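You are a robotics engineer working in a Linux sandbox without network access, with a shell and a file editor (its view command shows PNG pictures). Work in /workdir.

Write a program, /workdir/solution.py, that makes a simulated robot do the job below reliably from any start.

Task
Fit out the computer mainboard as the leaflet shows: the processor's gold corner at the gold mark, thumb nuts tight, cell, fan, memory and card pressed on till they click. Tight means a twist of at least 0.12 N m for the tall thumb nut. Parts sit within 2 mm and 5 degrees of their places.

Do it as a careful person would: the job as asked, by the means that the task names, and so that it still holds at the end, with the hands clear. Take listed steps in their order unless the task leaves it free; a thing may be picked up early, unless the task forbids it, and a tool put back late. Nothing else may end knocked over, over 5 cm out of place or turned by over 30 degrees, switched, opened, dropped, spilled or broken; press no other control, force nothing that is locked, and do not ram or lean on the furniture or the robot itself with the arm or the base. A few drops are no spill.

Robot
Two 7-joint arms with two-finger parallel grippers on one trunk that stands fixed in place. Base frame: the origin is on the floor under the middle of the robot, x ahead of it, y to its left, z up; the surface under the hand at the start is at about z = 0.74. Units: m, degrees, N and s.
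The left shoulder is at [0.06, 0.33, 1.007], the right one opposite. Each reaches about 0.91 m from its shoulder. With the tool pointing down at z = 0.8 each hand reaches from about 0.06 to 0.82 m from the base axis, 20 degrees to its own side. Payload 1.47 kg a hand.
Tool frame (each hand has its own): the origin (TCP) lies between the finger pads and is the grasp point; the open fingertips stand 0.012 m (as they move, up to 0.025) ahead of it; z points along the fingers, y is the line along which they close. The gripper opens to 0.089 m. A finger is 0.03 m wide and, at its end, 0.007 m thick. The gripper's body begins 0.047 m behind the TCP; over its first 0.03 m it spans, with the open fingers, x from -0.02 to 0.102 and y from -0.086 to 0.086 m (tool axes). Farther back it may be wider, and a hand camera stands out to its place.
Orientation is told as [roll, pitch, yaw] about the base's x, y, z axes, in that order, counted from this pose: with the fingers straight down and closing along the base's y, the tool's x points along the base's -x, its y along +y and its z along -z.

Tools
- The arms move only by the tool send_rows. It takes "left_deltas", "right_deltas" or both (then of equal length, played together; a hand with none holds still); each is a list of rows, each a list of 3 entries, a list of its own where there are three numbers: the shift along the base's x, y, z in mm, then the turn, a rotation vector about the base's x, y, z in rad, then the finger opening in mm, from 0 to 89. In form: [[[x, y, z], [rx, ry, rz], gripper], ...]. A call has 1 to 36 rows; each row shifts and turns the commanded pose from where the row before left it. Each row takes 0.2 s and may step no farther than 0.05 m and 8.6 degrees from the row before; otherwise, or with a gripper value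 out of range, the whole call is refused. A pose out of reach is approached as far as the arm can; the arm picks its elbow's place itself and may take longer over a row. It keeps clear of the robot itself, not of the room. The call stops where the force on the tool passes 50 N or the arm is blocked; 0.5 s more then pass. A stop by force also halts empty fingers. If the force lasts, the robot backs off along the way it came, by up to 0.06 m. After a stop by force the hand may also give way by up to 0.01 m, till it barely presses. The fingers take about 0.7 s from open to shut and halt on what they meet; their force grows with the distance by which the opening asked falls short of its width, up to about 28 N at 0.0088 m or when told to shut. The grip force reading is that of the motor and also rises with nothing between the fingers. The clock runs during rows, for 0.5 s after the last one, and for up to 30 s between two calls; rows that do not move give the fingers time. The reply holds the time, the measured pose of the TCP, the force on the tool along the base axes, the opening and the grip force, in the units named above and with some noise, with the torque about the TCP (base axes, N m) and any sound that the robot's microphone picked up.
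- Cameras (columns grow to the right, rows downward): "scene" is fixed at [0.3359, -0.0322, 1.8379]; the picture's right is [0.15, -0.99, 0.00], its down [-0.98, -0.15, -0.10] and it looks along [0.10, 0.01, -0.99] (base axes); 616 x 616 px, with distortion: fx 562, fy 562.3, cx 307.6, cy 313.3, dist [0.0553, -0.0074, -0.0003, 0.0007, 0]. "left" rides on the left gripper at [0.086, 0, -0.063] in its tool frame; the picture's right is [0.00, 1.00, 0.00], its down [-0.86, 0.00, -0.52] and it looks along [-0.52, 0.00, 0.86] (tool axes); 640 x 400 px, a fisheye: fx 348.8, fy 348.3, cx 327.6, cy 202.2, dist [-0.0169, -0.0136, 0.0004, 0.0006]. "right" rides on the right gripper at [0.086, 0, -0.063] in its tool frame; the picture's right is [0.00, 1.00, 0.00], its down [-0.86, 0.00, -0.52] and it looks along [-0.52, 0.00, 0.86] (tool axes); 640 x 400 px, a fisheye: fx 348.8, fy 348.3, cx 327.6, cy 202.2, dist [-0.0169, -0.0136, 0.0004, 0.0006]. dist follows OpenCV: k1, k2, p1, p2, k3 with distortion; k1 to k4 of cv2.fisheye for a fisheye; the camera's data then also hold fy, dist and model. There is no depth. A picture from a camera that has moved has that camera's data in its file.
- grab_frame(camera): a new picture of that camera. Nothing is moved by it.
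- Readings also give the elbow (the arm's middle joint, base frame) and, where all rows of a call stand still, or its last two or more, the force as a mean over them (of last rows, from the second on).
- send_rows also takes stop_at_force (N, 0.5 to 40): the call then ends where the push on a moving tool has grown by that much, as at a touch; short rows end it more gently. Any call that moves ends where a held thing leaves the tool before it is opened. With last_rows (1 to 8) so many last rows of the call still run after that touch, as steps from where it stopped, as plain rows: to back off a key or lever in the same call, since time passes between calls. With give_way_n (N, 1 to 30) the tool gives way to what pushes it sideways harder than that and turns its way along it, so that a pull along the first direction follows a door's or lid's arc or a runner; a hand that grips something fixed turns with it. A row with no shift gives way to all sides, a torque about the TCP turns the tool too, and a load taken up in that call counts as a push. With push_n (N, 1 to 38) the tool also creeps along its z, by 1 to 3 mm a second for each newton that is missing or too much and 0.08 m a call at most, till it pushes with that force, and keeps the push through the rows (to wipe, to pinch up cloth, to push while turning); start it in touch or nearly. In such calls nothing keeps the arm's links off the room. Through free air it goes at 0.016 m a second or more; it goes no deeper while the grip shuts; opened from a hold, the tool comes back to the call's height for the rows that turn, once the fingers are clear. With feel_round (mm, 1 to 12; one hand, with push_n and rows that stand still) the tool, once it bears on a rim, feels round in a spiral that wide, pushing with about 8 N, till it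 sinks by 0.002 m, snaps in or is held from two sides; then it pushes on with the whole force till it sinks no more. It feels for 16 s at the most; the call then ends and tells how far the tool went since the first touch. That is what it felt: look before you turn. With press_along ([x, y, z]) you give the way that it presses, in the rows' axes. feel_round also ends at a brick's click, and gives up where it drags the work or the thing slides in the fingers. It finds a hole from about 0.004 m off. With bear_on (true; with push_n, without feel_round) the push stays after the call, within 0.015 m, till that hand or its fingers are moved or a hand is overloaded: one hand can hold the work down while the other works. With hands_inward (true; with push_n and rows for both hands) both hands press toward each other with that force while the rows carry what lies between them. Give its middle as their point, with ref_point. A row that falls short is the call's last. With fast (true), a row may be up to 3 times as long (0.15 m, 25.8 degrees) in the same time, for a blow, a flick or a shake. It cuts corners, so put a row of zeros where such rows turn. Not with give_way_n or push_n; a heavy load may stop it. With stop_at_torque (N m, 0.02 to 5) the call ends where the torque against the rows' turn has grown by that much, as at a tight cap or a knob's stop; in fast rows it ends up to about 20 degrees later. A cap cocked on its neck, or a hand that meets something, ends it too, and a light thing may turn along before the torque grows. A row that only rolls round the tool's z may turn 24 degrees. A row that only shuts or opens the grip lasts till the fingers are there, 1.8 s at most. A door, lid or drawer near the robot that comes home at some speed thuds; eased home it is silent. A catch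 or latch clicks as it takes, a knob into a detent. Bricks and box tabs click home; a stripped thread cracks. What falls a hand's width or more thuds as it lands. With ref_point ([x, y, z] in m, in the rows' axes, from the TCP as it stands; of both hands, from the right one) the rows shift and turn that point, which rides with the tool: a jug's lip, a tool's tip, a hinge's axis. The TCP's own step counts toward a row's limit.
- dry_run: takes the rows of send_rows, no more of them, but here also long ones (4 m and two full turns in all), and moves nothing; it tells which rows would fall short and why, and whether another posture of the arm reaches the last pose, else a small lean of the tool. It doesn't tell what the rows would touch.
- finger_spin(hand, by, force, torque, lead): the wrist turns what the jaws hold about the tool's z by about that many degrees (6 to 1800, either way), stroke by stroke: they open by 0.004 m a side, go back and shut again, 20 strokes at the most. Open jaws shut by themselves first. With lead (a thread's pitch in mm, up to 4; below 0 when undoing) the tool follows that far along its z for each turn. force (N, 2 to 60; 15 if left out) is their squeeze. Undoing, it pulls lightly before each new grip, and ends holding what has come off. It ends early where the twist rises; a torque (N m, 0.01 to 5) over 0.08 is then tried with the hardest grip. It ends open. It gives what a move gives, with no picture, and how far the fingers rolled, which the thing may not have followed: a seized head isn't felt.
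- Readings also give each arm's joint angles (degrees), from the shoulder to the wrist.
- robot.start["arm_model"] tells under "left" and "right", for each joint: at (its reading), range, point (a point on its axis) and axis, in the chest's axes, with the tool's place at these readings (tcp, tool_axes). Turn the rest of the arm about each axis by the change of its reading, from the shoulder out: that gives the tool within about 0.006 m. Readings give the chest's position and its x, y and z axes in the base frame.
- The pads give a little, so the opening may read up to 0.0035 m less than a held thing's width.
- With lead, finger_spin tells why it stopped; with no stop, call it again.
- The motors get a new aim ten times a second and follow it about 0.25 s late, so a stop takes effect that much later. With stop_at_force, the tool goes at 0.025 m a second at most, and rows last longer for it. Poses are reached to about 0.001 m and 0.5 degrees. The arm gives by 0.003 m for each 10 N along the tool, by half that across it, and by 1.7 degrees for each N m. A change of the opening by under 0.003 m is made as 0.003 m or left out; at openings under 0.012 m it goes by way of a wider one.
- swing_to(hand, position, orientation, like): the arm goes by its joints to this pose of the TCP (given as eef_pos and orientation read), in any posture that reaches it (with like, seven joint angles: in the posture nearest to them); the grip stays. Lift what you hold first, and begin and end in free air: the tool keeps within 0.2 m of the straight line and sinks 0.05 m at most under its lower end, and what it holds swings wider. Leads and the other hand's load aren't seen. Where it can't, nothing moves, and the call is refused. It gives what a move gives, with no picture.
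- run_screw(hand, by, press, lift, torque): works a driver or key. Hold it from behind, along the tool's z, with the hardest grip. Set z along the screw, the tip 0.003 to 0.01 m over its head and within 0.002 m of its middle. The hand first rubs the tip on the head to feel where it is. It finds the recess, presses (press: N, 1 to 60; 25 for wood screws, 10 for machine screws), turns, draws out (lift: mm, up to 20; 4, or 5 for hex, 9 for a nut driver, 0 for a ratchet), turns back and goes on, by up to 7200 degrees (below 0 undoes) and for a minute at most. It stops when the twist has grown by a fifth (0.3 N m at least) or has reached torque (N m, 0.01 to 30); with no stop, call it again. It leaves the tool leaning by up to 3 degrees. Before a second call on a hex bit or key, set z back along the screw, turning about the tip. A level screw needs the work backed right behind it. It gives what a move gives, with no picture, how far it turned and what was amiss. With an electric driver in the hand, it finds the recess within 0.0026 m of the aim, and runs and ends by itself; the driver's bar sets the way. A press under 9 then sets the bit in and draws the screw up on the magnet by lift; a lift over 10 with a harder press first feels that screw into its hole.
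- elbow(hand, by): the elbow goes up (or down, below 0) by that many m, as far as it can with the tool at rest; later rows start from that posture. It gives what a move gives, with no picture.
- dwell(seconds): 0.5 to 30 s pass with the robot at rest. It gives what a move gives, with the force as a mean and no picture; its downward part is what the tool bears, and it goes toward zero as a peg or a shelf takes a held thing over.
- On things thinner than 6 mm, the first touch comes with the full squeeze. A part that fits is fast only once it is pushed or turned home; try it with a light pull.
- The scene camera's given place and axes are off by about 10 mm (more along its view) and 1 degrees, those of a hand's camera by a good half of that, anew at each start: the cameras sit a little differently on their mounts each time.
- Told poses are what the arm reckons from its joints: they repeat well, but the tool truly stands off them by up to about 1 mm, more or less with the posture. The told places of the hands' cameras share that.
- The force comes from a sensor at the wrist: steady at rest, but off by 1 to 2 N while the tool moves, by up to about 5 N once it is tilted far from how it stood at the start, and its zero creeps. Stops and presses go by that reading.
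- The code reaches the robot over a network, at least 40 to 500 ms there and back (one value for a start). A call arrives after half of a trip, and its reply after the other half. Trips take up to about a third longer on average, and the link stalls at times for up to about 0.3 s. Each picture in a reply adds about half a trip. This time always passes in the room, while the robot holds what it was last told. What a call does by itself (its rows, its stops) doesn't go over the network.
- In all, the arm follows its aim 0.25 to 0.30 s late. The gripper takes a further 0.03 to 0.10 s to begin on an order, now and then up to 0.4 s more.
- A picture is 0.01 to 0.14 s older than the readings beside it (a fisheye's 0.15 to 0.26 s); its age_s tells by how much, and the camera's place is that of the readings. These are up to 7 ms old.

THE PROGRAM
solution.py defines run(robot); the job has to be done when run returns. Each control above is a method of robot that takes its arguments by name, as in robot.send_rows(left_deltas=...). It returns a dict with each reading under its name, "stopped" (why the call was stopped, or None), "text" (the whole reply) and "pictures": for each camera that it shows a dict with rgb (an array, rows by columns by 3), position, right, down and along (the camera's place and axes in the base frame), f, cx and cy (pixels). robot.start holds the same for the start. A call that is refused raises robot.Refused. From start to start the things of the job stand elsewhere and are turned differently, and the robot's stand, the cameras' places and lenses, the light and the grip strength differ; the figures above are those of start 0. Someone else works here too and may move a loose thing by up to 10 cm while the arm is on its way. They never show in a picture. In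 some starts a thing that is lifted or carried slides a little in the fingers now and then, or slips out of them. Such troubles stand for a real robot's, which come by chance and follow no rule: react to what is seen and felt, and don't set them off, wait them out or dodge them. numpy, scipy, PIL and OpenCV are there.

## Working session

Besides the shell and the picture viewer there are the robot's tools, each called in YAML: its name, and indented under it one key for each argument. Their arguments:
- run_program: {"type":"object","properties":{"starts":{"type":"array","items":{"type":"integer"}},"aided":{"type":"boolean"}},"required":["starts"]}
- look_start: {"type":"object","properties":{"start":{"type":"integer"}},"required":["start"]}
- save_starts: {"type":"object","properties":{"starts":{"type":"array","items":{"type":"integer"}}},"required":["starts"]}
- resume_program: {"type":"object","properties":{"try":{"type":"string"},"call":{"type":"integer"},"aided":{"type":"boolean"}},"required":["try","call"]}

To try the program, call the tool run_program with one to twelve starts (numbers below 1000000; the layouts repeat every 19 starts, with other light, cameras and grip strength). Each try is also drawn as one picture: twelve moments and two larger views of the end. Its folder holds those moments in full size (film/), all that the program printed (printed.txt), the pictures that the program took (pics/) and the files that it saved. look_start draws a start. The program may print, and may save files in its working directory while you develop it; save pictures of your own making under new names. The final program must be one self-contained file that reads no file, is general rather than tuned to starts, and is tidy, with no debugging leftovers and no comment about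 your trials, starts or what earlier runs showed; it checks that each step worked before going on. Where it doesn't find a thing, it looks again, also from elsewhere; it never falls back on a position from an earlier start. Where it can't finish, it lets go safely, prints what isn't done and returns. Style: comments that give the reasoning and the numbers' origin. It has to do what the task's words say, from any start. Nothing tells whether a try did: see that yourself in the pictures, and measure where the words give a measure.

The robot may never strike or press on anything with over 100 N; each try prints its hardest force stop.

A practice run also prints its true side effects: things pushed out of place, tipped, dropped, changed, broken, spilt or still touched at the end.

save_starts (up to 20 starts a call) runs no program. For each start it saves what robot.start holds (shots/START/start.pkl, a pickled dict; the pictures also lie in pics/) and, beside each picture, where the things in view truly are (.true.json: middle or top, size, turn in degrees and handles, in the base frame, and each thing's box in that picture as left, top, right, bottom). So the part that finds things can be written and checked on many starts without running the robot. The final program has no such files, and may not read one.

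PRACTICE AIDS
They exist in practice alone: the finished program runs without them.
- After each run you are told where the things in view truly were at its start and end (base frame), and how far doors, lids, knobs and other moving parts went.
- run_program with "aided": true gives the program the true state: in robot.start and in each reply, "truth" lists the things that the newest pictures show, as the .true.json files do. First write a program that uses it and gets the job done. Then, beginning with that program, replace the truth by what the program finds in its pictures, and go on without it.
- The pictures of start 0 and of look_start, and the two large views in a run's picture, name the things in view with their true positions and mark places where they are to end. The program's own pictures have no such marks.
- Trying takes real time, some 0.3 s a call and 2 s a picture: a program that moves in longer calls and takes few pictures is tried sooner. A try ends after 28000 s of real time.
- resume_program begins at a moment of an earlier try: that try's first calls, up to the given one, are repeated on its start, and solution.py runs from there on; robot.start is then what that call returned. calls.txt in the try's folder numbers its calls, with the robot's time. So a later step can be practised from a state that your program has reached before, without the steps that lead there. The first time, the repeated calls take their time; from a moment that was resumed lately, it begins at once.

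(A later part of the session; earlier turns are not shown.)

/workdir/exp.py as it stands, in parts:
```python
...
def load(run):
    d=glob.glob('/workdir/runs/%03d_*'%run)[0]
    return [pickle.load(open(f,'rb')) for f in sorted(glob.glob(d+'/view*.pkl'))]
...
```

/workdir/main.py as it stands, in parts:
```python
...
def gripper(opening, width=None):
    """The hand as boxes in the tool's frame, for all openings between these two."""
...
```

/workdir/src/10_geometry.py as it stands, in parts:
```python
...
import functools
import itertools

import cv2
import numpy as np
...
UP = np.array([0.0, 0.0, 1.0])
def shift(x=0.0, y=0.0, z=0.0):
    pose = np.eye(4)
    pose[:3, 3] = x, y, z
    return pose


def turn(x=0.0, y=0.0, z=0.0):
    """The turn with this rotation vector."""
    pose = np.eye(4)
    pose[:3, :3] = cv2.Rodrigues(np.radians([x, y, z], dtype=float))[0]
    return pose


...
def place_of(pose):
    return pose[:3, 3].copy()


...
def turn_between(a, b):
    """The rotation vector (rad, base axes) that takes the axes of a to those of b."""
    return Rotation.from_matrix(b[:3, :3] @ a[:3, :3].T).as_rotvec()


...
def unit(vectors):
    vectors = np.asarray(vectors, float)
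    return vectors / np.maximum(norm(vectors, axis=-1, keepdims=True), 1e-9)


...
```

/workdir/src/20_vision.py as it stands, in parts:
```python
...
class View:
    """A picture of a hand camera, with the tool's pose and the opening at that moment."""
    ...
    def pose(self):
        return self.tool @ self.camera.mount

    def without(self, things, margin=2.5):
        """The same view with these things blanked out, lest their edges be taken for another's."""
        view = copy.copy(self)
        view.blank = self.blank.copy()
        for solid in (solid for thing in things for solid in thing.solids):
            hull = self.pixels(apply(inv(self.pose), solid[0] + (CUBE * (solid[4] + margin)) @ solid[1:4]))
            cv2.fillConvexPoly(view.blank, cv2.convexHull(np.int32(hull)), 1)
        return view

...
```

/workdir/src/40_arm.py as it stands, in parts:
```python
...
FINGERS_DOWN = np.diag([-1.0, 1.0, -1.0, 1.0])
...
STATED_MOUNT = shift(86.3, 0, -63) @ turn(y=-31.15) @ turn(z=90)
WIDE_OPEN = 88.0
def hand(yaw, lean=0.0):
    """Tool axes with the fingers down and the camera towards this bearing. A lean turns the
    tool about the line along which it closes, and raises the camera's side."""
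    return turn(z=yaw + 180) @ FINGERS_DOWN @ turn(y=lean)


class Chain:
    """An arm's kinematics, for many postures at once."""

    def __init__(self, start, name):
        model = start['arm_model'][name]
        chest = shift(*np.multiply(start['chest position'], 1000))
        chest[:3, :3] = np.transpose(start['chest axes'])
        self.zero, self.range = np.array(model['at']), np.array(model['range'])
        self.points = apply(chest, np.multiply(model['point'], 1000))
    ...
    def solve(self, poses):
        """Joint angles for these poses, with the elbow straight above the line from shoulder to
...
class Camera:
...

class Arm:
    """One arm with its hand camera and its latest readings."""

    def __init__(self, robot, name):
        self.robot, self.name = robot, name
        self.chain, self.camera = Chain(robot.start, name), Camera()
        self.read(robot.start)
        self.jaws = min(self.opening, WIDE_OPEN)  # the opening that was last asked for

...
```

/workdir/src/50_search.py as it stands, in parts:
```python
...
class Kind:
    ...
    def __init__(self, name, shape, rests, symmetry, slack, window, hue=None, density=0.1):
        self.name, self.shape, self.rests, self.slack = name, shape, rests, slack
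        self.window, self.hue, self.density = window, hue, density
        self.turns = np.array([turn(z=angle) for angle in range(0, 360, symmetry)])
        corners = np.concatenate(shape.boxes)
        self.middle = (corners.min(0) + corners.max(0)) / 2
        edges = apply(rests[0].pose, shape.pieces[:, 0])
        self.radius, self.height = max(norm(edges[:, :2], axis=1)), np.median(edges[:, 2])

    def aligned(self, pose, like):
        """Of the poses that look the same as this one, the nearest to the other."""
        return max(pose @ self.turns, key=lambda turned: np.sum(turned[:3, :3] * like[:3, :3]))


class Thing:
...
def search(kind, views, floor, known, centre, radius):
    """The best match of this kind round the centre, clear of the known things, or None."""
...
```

```bash
cd /workdir; W=175 ./lg 8 | head -64;  W=175 ./lg 15 | head -24; W=175 ./lg 17 | head -24; df -h /workdir | tail -1; head -5 runs/013_start0/calls.txt; ls runs/013_start0/pics | head -4
```

```text
#1 L 3 [ -0.1  -0.  -37. ] g0.0  -> [584.9,77.3,788.8] [-0.1,0.2,-179.9] F [-0.3,-0.1,0.1] T [0.04,-0.05,0.0] o0.0 22.1  
#2 L 12 [0 0 0] g0.0 {'push_n': 5} -> [585.3,77.1,786.2] [-0.1,0.2,-179.9] F [-2.4,0.8,5.3] T [0.09,0.03,-0.01] o0.0 22.2  
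  top 5.164867572708886
#3 L 12 [0 0 0] g0.0 {'push_n': 18} -> [585.5,77.1,785.8] [-0.1,0.2,-180.0] F [-8.6,3.2,17.2] T [0.15,0.21,-0.01] o0.0 22.0  
  top 4.7648675727089085
#4 L 12 [0 0 0] g0.0 {'push_n': 22} -> [585.9,76.7,784.8] [-0.1,0.2,-179.9] F [-10.4,4.5,21.9] T [0.12,0.33,0.0] o0.0 21.9 ['heard: snap'] 
  top 3.7648675727089085
#5 L 12 [0 0 0] g0.0 {'push_n': 26} -> [586.3,76.3,784.7] [-0.1,0.3,-179.9] F [-12.4,5.7,26.8] T [0.18,0.31,0.0] o0.0 22.0  
  top 3.664867572708772
#6 L 12 [0 0 0] g0.0 {'push_n': 30} -> [586.6,75.9,784.8] [0.0,0.3,-179.9] F [-14.2,5.8,31.1] T [0.2,0.43,-0.01] o0.0 22.2  
  top 3.7648675727089085
#7 L 3 [ 0.  0. 40.] g0.0  -> [585.4,77.5,805.7] [-0.1,0.2,-179.9] F [-0.2,-0.1,0.0] T [0.03,-0.04,-0.01] o0.0 23.1  
  fit board [629.4  20.9 756.7] yaw -88.2 tilt 0.0 share 0.86 moved [ 0.2  0.2 -0.1]
  truth {'name': 'coin cell','centre': [0.586,0.078,0.759],'yaw': -88.0,'tilt': 0,'foot_top_z': [0.758,0.761]}
#9 L 5 [ 0.   0.  94.3] g34.0  -> [584.5,78.1,899.8] [-0.1,0.1,-179.9] F [0.0,-0.1,0.1] T [0.03,0.0,-0.01] o33.9 0.1  
#10 L swing   -> [560.3,201.9,900.2] [0.0,-0.1,-179.8] F [-0.2,0.2,0.0] T [0.0,-0.04,-0.01] o33.9 0.0  
#11 L 5 [ -0.3   1.1 -97.2] g34.0  -> [559.5,204.2,802.7] [0.0,-0.1,179.7] F [-0.2,-0.3,0.0] T [0.06,-0.02,-0.01] o33.9 0.0  
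  fit cpu [560.4 203.3 751.5] yaw -89.8 tilt 0.0 share 0.78 moved [0.4 0.3 0.1]
#13 L 3 [  0.9  -0.9 -20.6] 1deg g34.0  -> [560.9,203.4,782.1] [0.0,-0.1,-179.8] F [-0.3,-0.2,-0.1] T [0.06,-0.04,0.0] o33.9 0.1  
#14 L 15 [-0.5 -0.1 -6. ] g34.0 {'F': 2} -> [560.8,203.4,776.6] [-0.1,0.4,-179.8] F [-0.3,-0.1,0.8] T [0.02,-0.06,0.0] o33.9 0.1 ['stopped in row 14 (left hand): FORCE'] 
  tips 0.839724265404584
#15 L 3 [0 0 0] g25.0  -> [560.7,203.5,777.1] [-0.1,0.4,-179.8] F [0.2,-0.3,0.1] T [0.05,0.01,-0.01] o30.0 16.7  
#16 L 4 [ 0.  0. 60.] g25.0  -> [561.2,203.6,836.7] [-0.1,0.4,-179.8] F [-0.2,0.0,-0.4] T [0.01,-0.02,0.0] o30.0 16.6  
#17 L 9 [  99.8 -163.8  -39.2] 2deg g25.0  -> [661.0,39.2,797.3] [0.1,0.4,-178.4] F [-0.2,0.0,0.0] T [0.01,-0.02,0.0] o30.0 16.7  
  fit board [629.5  20.8 756.7] yaw -88.2 tilt 0.0 share 0.68 moved [ 0.1 -0.  -0.1]
  in hand [ 0.28  0.03 -0.01  0.02 -0.05 -0.03] [[84.  56.6]]
#19 L 3 [-0.2  0.6 -6.9] g25.0  -> [660.7,40.4,791.3] [0.1,0.4,-178.4] F [-0.3,-0.2,-0.2] T [0.05,-0.04,0.0] o30.0 16.3  
#21 L 17 [ 0.1 -0.6 -7.4] g25.0 {'F': 3} -> [660.8,40.2,787.2] [-0.4,0.3,-177.9] F [-0.1,0.3,0.8] T [0.03,-0.02,0.01] o30.0 16.4 ['stopped in row 12 (left hand): FORCE'] 
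  cpu at [-18.5  31.9   4.9] yaw 0.3 tilt 0.4
#23 L 3 [0 0 0] g36.0  -> [660.8,40.2,787.1] [-0.4,0.4,-177.9] F [-0.2,0.0,0.1] T [0.02,-0.04,0.0] o36.3 0.1  
#24 L 3 [ 0.  0. 40.] g36.0  -> [660.6,39.8,827.5] [-0.4,0.4,-177.9] F [-0.4,0.2,0.2] T [-0.01,-0.05,-0.01] o36.3 0.1  
  fit board [629.2  20.9 756.8] yaw -88.2 tilt 0.0 share 0.61 moved [-0.3  0.1  0.2]
  cpu is [-18.1  31.8   3.4] yaw 0.0 tilt 0.2 0.7110461124517733
  truth {'name': 'processor','centre': [0.661,0.04,0.762],'yaw': -88.0,'tilt': 0,'foot_top_z': [0.759,0.764]}
#26 L 3 [ 0.   0.  32.5] g24.0  -> [660.7,40.2,859.7] [-0.4,0.4,-177.9] F [-0.4,-0.2,0.0] T [0.04,-0.05,0.0] o24.3 0.0  
#27 L swing   -> [717.3,226.3,860.1] [-0.1,0.0,179.9] F [-0.2,0.0,-0.2] T [0.02,-0.04,-0.01] o24.3 0.0  
#28 L 4 [  0.7   1.7 -60.8] g24.0  -> [718.9,229.3,799.1] [-0.1,0.0,179.9] F [-0.3,-0.1,0.0] T [0.02,-0.06,0.01] o24.3 0.1  
  fit spacer [717.8 227.2 744.4] yaw 0.0 tilt 0.0 share 0.98 moved [-0.2 -0.8  0. ]
#30 L 3 [ -1.1  -2.1 -24.8] g24.0  -> [717.8,227.4,774.8] [0.2,0.0,180.0] F [-0.2,-0.2,0.0] T [0.05,-0.03,-0.01] o24.3 0.1  
#31 L 3 [0 0 0] g6.0  -> [717.7,227.5,774.7] [0.2,0.0,180.0] F [-0.3,0.0,-0.2] T [0.01,-0.04,0.0] o11.1 17.1  
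#32 L 4 [ 0.  0. 70.] g6.0  -> [717.8,227.6,845.1] [0.2,0.0,180.0] F [-0.4,-0.1,0.0] T [0.02,-0.06,0.0] o11.1 16.9  
#33 L 9 [ -18.6 -223.9  -26. ] 2deg g6.0  -> [698.6,3.7,818.3] [0.2,-0.1,-178.1] F [0.2,-0.1,0.0] T [0.04,0.03,0.0] o11.1 16.7  
  fit board [629.1  20.9 756.9] yaw -88.2 tilt 0.0 share 0.71 moved [-0.1 -0.   0. ]
  in hand [-1.62  0.03 -0.22  0.    0.    0.  ] [[32.   30.26]]
#35 L 3 [ 2.1  0.  -3.4] g6.0  -> [701.3,3.7,814.8] [0.2,-0.1,-178.1] F [-0.2,0.1,0.0] T [-0.01,-0.02,-0.01] o11.1 16.5  
  spacer at [19.6 70.  27.9] yaw 90.1 tilt 0.1 [19.5 69.5]
#36 L 10 [-0.6  0.  -7.9] g6.0 {'F': 5} -> [700.4,3.6,806.8] [0.2,-0.1,-178.1] F [-0.3,-0.3,0.0] T [0.05,-0.04,0.0] o11.1 17.0  
  spacer at [19.6 69.1 19.9] yaw 90.1 tilt 0.1
#37 L 8 [  0.3   0.1 -15.9] g6.0 {'F': 5} -> [700.4,3.5,791.0] [0.1,0.2,-178.1] F [-3.1,0.5,1.1] T [0.0,0.04,0.0] o11.1 16.8  
  spacer at [19.7 69.2  4.1] yaw 90.1 tilt 0.2
#38 L 3 [0 0 0] g18.0  -> [700.9,3.6,791.1] [0.1,0.2,-178.4] F [-0.2,0.2,-0.1] T [-0.02,-0.02,0.0] o17.7 0.0  
#39 L 4 [ 0.  0. 45.] g18.0  -> [700.6,4.3,836.2] [0.1,0.2,-178.4] F [-0.1,0.4,-0.1] T [-0.04,-0.01,-0.01] o17.7 0.0  
  fit board [629.3  20.9 757. ] yaw -88.2 tilt 0.0 share 0.75 moved [ 0.2 -0.   0.1]
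#41 L 3 [ 0.   0.  23.8] g24.0  -> [700.5,3.8,860.1] [0.1,0.3,-178.4] F [-0.2,-0.1,-0.1] T [0.02,-0.03,-0.01] o23.7 0.0  
#42 L swing   -> [617.7,327.9,860.2] [0.0,0.0,179.9] F [-0.2,0.2,-0.2] T [-0.02,-0.03,0.0] o23.7 0.0  
#43 L 4 [  0.3   0.1 -60.9] g24.0  -> [618.2,328.0,799.4] [0.0,-0.1,179.9] F [-0.4,0.0,0.3] T [0.02,-0.05,-0.01] o23.7 0.0  
  fit spacer [617.7 328.  744.4] yaw 0.0 tilt 0.0 share 0.93 moved [-0.3 -0.   0. ]
#45 L 3 [ -0.5  -0.  -25.1] g24.0  -> [617.8,327.6,774.2] [0.0,0.1,-179.6] F [-0.4,0.0,0.2] T [0.01,-0.06,-0.01] o23.7 0.1  
#46 L 3 [0 0 0] g6.0  -> [617.8,327.9,774.3] [-0.1,0.1,-179.6] F [-0.4,0.1,0.2] T [0.0,-0.04,0.0] o12.0 16.5  
#47 L 4 [ 0.  0. 70.] g6.0  -> [617.7,327.8,844.2] [-0.1,0.1,-179.6] F [-0.4,0.2,0.1] T [-0.02,-0.06,-0.01] o12.0 16.6  
#48 L 10 [  79.4 -249.3  -25.3] 2deg g6.0  -> [696.5,79.1,818.9] [-0.2,0.2,-177.9] F [-0.2,0.0,-0.4] T [0.01,-0.02,-0.01] o12.0 16.8  
  fit board [629.1  21.1 757. ] yaw -88.2 tilt 0.0 share 0.49 moved [-0.3  0.2  0. ]
  in hand [-0.54  0.03 -0.08  0.    0.    0.  ] [[32.   25.01]]
#50 L 3 [ 0.9 -0.4 -4.1] g6.0  -> [697.5,78.3,814.9] [-0.2,0.2,-177.9] F [-0.4,-0.1,0.1] T [0.02,-0.06,-0.01] o12.0 16.7  
  fit board [629.2  20.8 756.8] yaw -88.1 tilt 0.0 share 0.29 moved [-0.1 -0.1 -0. ]
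#2 R 3 [-1.2  0.1  0.5] 1deg g0.0  -> [653.1,-31.6,821.1] [0.9,0.3,-178.5] F [0.2,0.2,-0.9] T [-0.04,0.04,-0.01] o6.9 27.8  
#3 R 3 [-0.5  0.  -3.5] g0.0  -> [652.2,-31.6,817.1] [0.9,0.7,-179.0] F [0.4,0.0,-1.0] T [-0.01,0.06,0.0] o6.9 28.2  
#4 R 3 [ 0.  0. -3.] g0.0  -> [652.2,-31.4,814.9] [0.9,0.8,-179.0] F [-0.2,0.2,0.3] T [-0.01,0.08,-0.01] o6.9 28.0  
   at [53.8 21.3  8.3] yaw -0.4 tilt 0.4
#5 R 3 [-0.1  0.  -3. ] g0.0  -> [652.6,-31.4,814.1] [0.9,0.8,-179.0] F [-1.1,-0.7,3.0] T [0.02,0.12,-0.01] o6.9 27.8  
   at [53.8 21.7  7.5] yaw -0.4 tilt 0.4
#6 R 3 [-1.  -0.5 -3. ] g0.0  -> [652.5,-31.5,813.8] [0.9,0.8,-178.9] F [-0.5,-1.0,5.6] T [0.0,0.22,0.05] o6.9 27.5  
   at [53.9 21.6  7.2] yaw -0.3 tilt 0.4
#7 R 3 [-0.8 -0.5 -3. ] g0.0  -> [652.2,-32.0,813.2] [0.7,1.0,-178.8] F [-0.4,-0.1,9.1] T [-0.01,0.26,0.08] o6.9 27.9  
   at [54.3 21.5  6.6] yaw -0.2 tilt 0.6
#8 R 3 [-0.8 -0.4 -3. ] g0.0  -> [651.9,-31.9,811.6] [1.0,1.2,-178.7] F [0.1,0.5,9.6] T [-0.04,0.07,0.01] o6.9 28.3  
   at [54.4 21.3  5. ] yaw -0.1 tilt 0.8
#9 R 3 [-0.7 -0.2 -3. ] g0.0  -> [651.9,-32.0,810.6] [0.9,1.4,-178.7] F [-0.9,0.1,13.0] T [-0.08,-0.03,0.03] o6.9 27.7  
   at [54.4 21.5  4. ] yaw -0.1 tilt 1.0
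#10 R 3 [-0.9 -0.3 -3. ] g0.0  -> [651.9,-31.9,809.0] [0.8,1.1,-178.6] F [3.0,0.3,13.4] T [0.03,0.32,0.12] o6.9 28.3  
   at [54.2 21.2  2.4] yaw -0.0 tilt 0.7
#11 R 3 [-0.1 -0.3 -3. ] g0.0  -> [652.7,-31.7,807.4] [0.8,1.2,-178.5] F [3.6,0.6,13.7] T [0.01,0.31,0.14] o6.9 28.0 ['heard: snap'] 
   at [54.1 22.1  0.8] yaw 0.1 tilt 0.8
  in hand [-0.74 -0.03  0.55 -0.17 -1.27 -0.02] [[72.   62.91]]
   is [54.  21.4  0.2] yaw 0.1 tilt 0.5
#13 R 3 [0 0 0] g13.0  -> [652.8,-31.7,807.5] [0.8,1.2,-178.5] F [0.5,-0.2,-0.4] T [0.02,0.07,-0.01] o12.9 0.0  
#14 R 4 [ 0.  0. 50.] g13.0  -> [647.1,-33.4,843.6] [0.8,0.7,-179.0] F [0.2,-0.2,-0.8] T [0.02,0.04,-0.02] o12.9 0.1  
  fit board [629.3  21.3 756.7] yaw -88.1 tilt 0.0 share 0.28 moved [ 0.1  0.5 -0.1]
#1 R 4 [ 5.4  0.5 10.8] 15deg g80.0  -> [474.8,10.3,826.0] [0.0,-35.0,10.0] F [0.6,-0.5,-0.9] T [0.05,0.0,0.04] o79.5 0.1  
#2 L 3 [ -0.4  -0.3 -11.5] g0.0  -> [554.5,33.5,830.7] [0.1,0.1,-88.2] F [-0.4,0.3,-0.7] T [-0.04,-0.06,-0.02] o8.7 28.1  
#3 L 3 [ 0.1 -0.4 -3. ] g0.0  -> [554.3,32.4,827.8] [0.7,-0.4,-88.2] F [-0.7,0.0,-0.8] T [0.0,-0.09,-0.01] o8.7 28.0  
#6 L 3 [ 0.   0.  -1.5] g0.0  -> [554.5,32.6,826.1] [0.7,-0.4,-88.2] F [-0.7,0.1,-0.8] T [-0.01,-0.09,-0.02] o8.7 27.9  
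   at [-21.6 -77.7   9.4] yaw 0.0 tilt 0.6
#7 L 3 [ 0.   0.  -1.5] g0.0  -> [554.4,32.7,824.8] [0.7,-0.3,-88.2] F [-0.4,0.1,-0.7] T [-0.02,-0.06,-0.02] o8.7 27.8  
   at [-21.8 -77.8   8.1] yaw 0.0 tilt 0.5
#8 L 3 [ 0.1  0.  -1.5] g0.0  -> [554.4,32.4,823.3] [0.7,-0.4,-88.2] F [-0.4,-0.1,-1.0] T [0.01,-0.06,-0.01] o8.7 27.4  
   at [-21.4 -77.8   6.6] yaw 0.0 tilt 0.6
#9 L 3 [ 0.1 -0.  -1.5] g0.0  -> [554.3,32.7,820.9] [0.7,-0.3,-88.2] F [-0.9,-0.1,-0.5] T [0.03,-0.08,-0.01] o8.7 28.1  
   at [-21.8 -77.9   4.2] yaw 0.0 tilt 0.5
#10 L 3 [-0.  -0.  -1.5] g0.0  -> [554.4,32.4,819.7] [0.7,-0.4,-88.1] F [-0.9,0.1,-0.8] T [-0.03,-0.08,-0.01] o8.7 28.0  
   at [-21.4 -77.8   3. ] yaw 0.1 tilt 0.6
#11 L 3 [-0.   0.  -1.5] g0.0  -> [554.4,32.5,819.0] [0.7,-0.2,-88.1] F [-1.0,-0.1,1.5] T [0.07,-0.03,0.01] o8.7 27.6  
   at [-21.7 -77.8   2.3] yaw 0.1 tilt 0.4
#12 L 3 [-0.3  0.1 -1.5] g0.0  -> [554.5,32.5,818.7] [0.6,-0.2,-88.1] F [-1.1,0.1,3.3] T [0.11,0.02,0.02] o8.7 28.0  
   at [-21.7 -77.8   2. ] yaw 0.1 tilt 0.4
#13 L 3 [-0.6  0.3 -3. ] g0.0  -> [554.2,31.9,817.4] [0.8,0.2,-88.2] F [1.1,-2.4,4.7] T [0.48,0.06,-0.01] o8.7 27.9 ['heard: snap'] 
   at [-21.6 -77.9   0.7] yaw 0.0 tilt 0.5
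#14 L 4 [ 0.8 -1.   3.1] g0.0  -> [554.3,31.8,817.4] [0.7,0.2,-88.2] F [0.2,-2.1,2.0] T [0.33,-0.01,0.04] o8.7 27.8  
#17 L 3 [0 0 0] g16.0  -> [554.3,31.8,817.4] [0.6,0.3,-88.1] F [-0.3,0.0,-0.3] T [0.01,-0.05,-0.02] o15.6 0.0  
#18 L 4 [ 0.  0. 50.] g16.0  -> [554.6,32.5,866.9] [0.7,-0.2,-88.1] F [-0.2,-0.2,-0.4] T [0.05,-0.03,-0.03] o15.9 0.0  
  fit board [629.5  20.8 756.8] yaw -88.2 tilt 0.0 share 0.42 moved [0.2 0.  0. ]
  card is [-22.4 -78.7   0.6] yaw 0.1 tilt 0.7 0.5846559071040129
/dev/vda        252G  2.7G   79G   4% /
1 3.9 s swing_to
2 5.1 s send_rows
3 6.2 s send_rows
4 7.4 s send_rows
5 8.5 s send_rows
352_right.json
352_right.png
354_right.json
354_right.png
```

```bash
cd /workdir; cp -r src /tmp/src_bak1; python3 - <<'EOF'
import re
def sub(path, old, new, count=1):
    s=open(path).read(); assert old in s, (path, old); open(path,'w').write(s.replace(old,new,count))
# --- vision: blank solids
sub('src/20_vision.py','''    def without(self, things, margin=2.5):
        """The same view with these things blanked out, lest their edges be taken for another's."""
        view = copy.copy(self)
        view.blank = self.blank.copy()
        for solid in (solid for thing in things for solid in thing.solids):
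''','''    def without(self, things, margin=2.5):
        """The same view with these things blanked out, lest their edges be taken for another's."""
        view = copy.copy(self)
        view.blank = self.blank.copy()
        for solid in (solid for thing in things for solid in thing.solids):
''')
# --- search: exact alignment of round things
sub('src/50_search.py','''        self.window, self.hue, self.density = window, hue, density
''','''        self.symmetry, self.window, self.hue, self.density = symmetry, window, hue, density
''')
sub('src/50_search.py','''        return max(pose @ self.turns, key=lambda turned: np.sum(turned[:3, :3] * like[:3, :3]))
''','''        between = pose[:3, :3].T @ like[:3, :3]
        angle = np.degrees(np.arctan2(between[1, 0] - between[0, 1], between[0, 0] + between[1, 1]))
        return pose @ turn(z=angle if self.symmetry <= 15 else self.symmetry * round(angle / self.symmetry))
''')
# --- arm
s=open('src/40_arm.py').read()
i=s.index('class Arm:')
s=s[:i]+'''class Setback(Exception):
    """A step has gone wrong, but may be tried anew."""


class Slipped(Setback):
    def __init__(self, thing):
        super().__init__(f'the {thing.kind.name} has slipped out of the fingers')
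        self.thing = thing


class Arm:
    """One arm with its hand camera, its latest readings and what it holds."""

    def __init__(self, robot, name):
        self.robot, self.name = robot, name
        self.chain, self.camera = Chain(robot.start, name), Camera()
        self.parking = PARKING[name]
        self.too_high = 0.0  # by so much its heights read too high
        self.load = self.grip = None  # the held thing, in the tool's frame, and how it is held
        self.clicks = 0
        self.read(robot.start)
        self.aim = self.pose  # the commanded pose, from which the rows count
        self.jaws = min(self.opening, WIDE_OPEN)  # the commanded opening

    def read(self, reply):
        def reading(key):
            return np.array(reply[f'{self.name}_{key}'], float)

        self.pose = shift(*1000 * reading('eef_pos') - self.too_high * UP)
        self.pose[:3, :3] = Rotation.from_euler('xyz', reading('orientation'), degrees=True).as_matrix()
        self.pose = self.pose @ FINGERS_DOWN
        self.opening, self.joints = 1000 * reading('opening'), reading('joint angles')
        self.force, self.torque = reading('ft_force'), reading('wrist_torque')
        self.clicks += bool(re.search('heard:.*(snap|click)', reply.get('text', '')))
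        if reply.get('stopped'):
            self.aim = self.pose
        # The pads give by 3.5 mm at the most, and empty jaws shut farther.
        if self.load and self.opening < self.grip.width - 4.5:
            thing, self.load = self.held, None
            raise Slipped(thing)
        return reply

    @property
    def held(self):
        return Thing(self.load.kind, self.pose @ self.load.pose, self.load.rest)

    @property
    def solids(self):
        return solids(self.pose, gripper(self.opening))

    def solids_at(self, tools):
        """The hand and its load at these poses."""
        if not self.load:
            return solids(tools, gripper(max(self.jaws, self.opening), min(self.jaws, self.opening)))
        return np.concatenate([solids(tools, gripper(self.opening)),
                               solids(tools @ self.load.pose, self.load.kind.shape.boxes)], -3)

    def look(self):
        picture = self.robot.grab_frame(camera=self.name)['pictures'][self.name]
        # The camera's axes are told to more digits than the tool's angles.
        axes = np.transpose([picture[key] for key in ('right', 'down', 'along')])
        tool = self.pose.copy()
        tool[:3, :3] = Rotation.from_matrix(axes).as_matrix() @ STATED_MOUNT[:3, :3].T
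        return View(picture, tool, self.opening, self.camera)

    def reaches(self, poses):
        return np.isfinite(self.chain.solve(poses)[:, 0])

    def raised(self, pose, z):
        """This pose at least so high, and drawn in as far as the arm's reach then demands."""
        inward = unit((self.chain.shoulder - place_of(pose)) * [1, 1, 0])
        poses = [shift(*(by * inward + max(0, z - pose[2, 3]) * UP)) @ pose for by in (0, 10, 25, 50, 90)]
        return poses[self.reaches(poses).argmax()]

    def rows(self, start, end, pace=40.0):
        """The rows of a straight move, with this many mm in each."""
        travel, rotation = place_of(end) - place_of(start), turn_between(start, end)
        count = int(np.ceil(max(norm(travel) / pace, np.degrees(norm(rotation)) / 8, 1e-3)))
        return [[(travel / count).tolist(), (rotation / count).tolist(), self.jaws]] * count

    def still(self, count=1):
        return [[[0, 0, 0], [0, 0, 0], self.jaws]] * count

    def send(self, rows, **options):
        """Plays the rows, and tells whether one of the stops in the options has ended them."""
        for first in range(0, len(rows), 36):
            for travel, rotation, _ in rows[first:first + 36]:
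                self.aim = shift(*place_of(self.aim) + travel) @ turn(*np.degrees(rotation)) @ shift(*-place_of(self.aim)) @ self.aim
            reply = self.read(self.robot.send_rows(**{f'{self.name}_deltas': rows[first:first + 36]}, **options))
            if reply['stopped']:
                if not options:
                    raise Setback(f'the {self.name} arm was stopped: {reply["stopped"]}')
                return True
        return False

    def move(self, *way, pace=40.0, **options):
        """Goes through these poses."""
        rows = [row for a, b in zip((self.aim, *way), way) for row in self.rows(a, b, pace)]
        return self.send(rows + self.still(2), **options)

    def steer(self, pose, pace=40.0, **options):
        """Goes on to this pose from the measured one. Friction leaves the arm about 0.6 mm behind
        its aim, so this is more exact than move, as long as the arm keeps its direction."""
        return self.send(self.rows(self.pose, pose, pace) + self.still(2), **options)

    def swing(self, pose):
        angles = Rotation.from_matrix((pose @ FINGERS_DOWN)[:3, :3]).as_euler('xyz', degrees=True)
        reply = self.robot.swing_to(hand=self.name, position=((place_of(pose) + self.too_high * UP) / 1000).tolist(),
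                                    orientation=angles.tolist(), like=self.chain.solve(pose)[0].tolist())
        self.aim = pose
        if self.read(reply)['stopped']:
            raise Setback(f'the {self.name} arm was stopped: {reply["stopped"]}')

    def set_jaws(self, opening):
        self.jaws = float(np.clip(opening, 0, WIDE_OPEN))
        self.send(self.still(3))

    def take_hold(self, thing, grip):
        """Shuts the jaws on the thing, and tells whether they found its width."""
        self.set_jaws(grip.shut)
        if not -3.5 < self.opening - grip.width < 2:
            return False
        # The jaws centre the thing and square it up; a shift and a turn in their own plane remain.
        miss = inv(self.pose) @ thing.pose @ grip.pose
        miss = shift(miss[0, 3], 0, miss[2, 3]) @ turn(y=np.degrees(np.arctan2(miss[0, 2], miss[2, 2])))
        self.load, self.grip = Thing(thing.kind, miss @ inv(grip.pose), thing.rest), grip
        return True

    def release(self, opening):
        self.load = None
        self.set_jaws(opening)

    def press(self):
        """Pushes down till something clicks, or with 36 N, and tells whether it did."""
        clicks, unloaded = self.clicks, self.force
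        outward = unit((place_of(self.pose) - self.chain.shoulder) * [1, 1, 0])
        for _ in range(25):
            force = self.force - unloaded
            if self.clicks > clicks or force[2] > 36:
                break
            # The joints give so that a push downward also pushes outward, which would jam the
            # part. So the aim gives way to the side force, and a fifth of each step goes inward.
            down = 3.0 if force[2] > 3 else 1.5
            travel = 0.2 * force * [1, 1, 0] - down * (UP + 0.2 * outward * (force[2] > 2))
            self.send([[(travel / 2).tolist(), [0, 0, 0], self.jaws]] * 2 + self.still())
        self.move(self.pose, pace=4)
        return self.clicks > clicks
'''
s=s.replace('''class Chain:''','''# Out of the other arm's way, and higher than anything on the table.
PARKING = {'left': shift(330, 380, 980) @ hand(0), 'right': shift(330, -320, 980) @ hand(0)}


class Chain:''',1)
open('src/40_arm.py','w').write(s)
sub('src/10_geometry.py','import itertools\n','import itertools\nimport re\n')
EOF
grep -n "scene.table\|self.table" src/*.py
```

```text
src/70_plan.py:12:        self.table = TABLE_Z
src/70_plan.py:24:        table = solids(shift(z=self.table), [box(-2000, 2000, -2000, 2000, -1000, 0)])
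src/70_plan.py:29:        z = self.table
src/70_plan.py:31:            x, y, _ = apply(inv(mat.pose), [*place[:2], self.table])
src/70_plan.py:34:                    z = max(z, self.table + high[2])
src/70_plan.py:125:    spots = at_height(lattice(340, 560, -240, 240, 20).reshape(-1, 2), scene.table)
```

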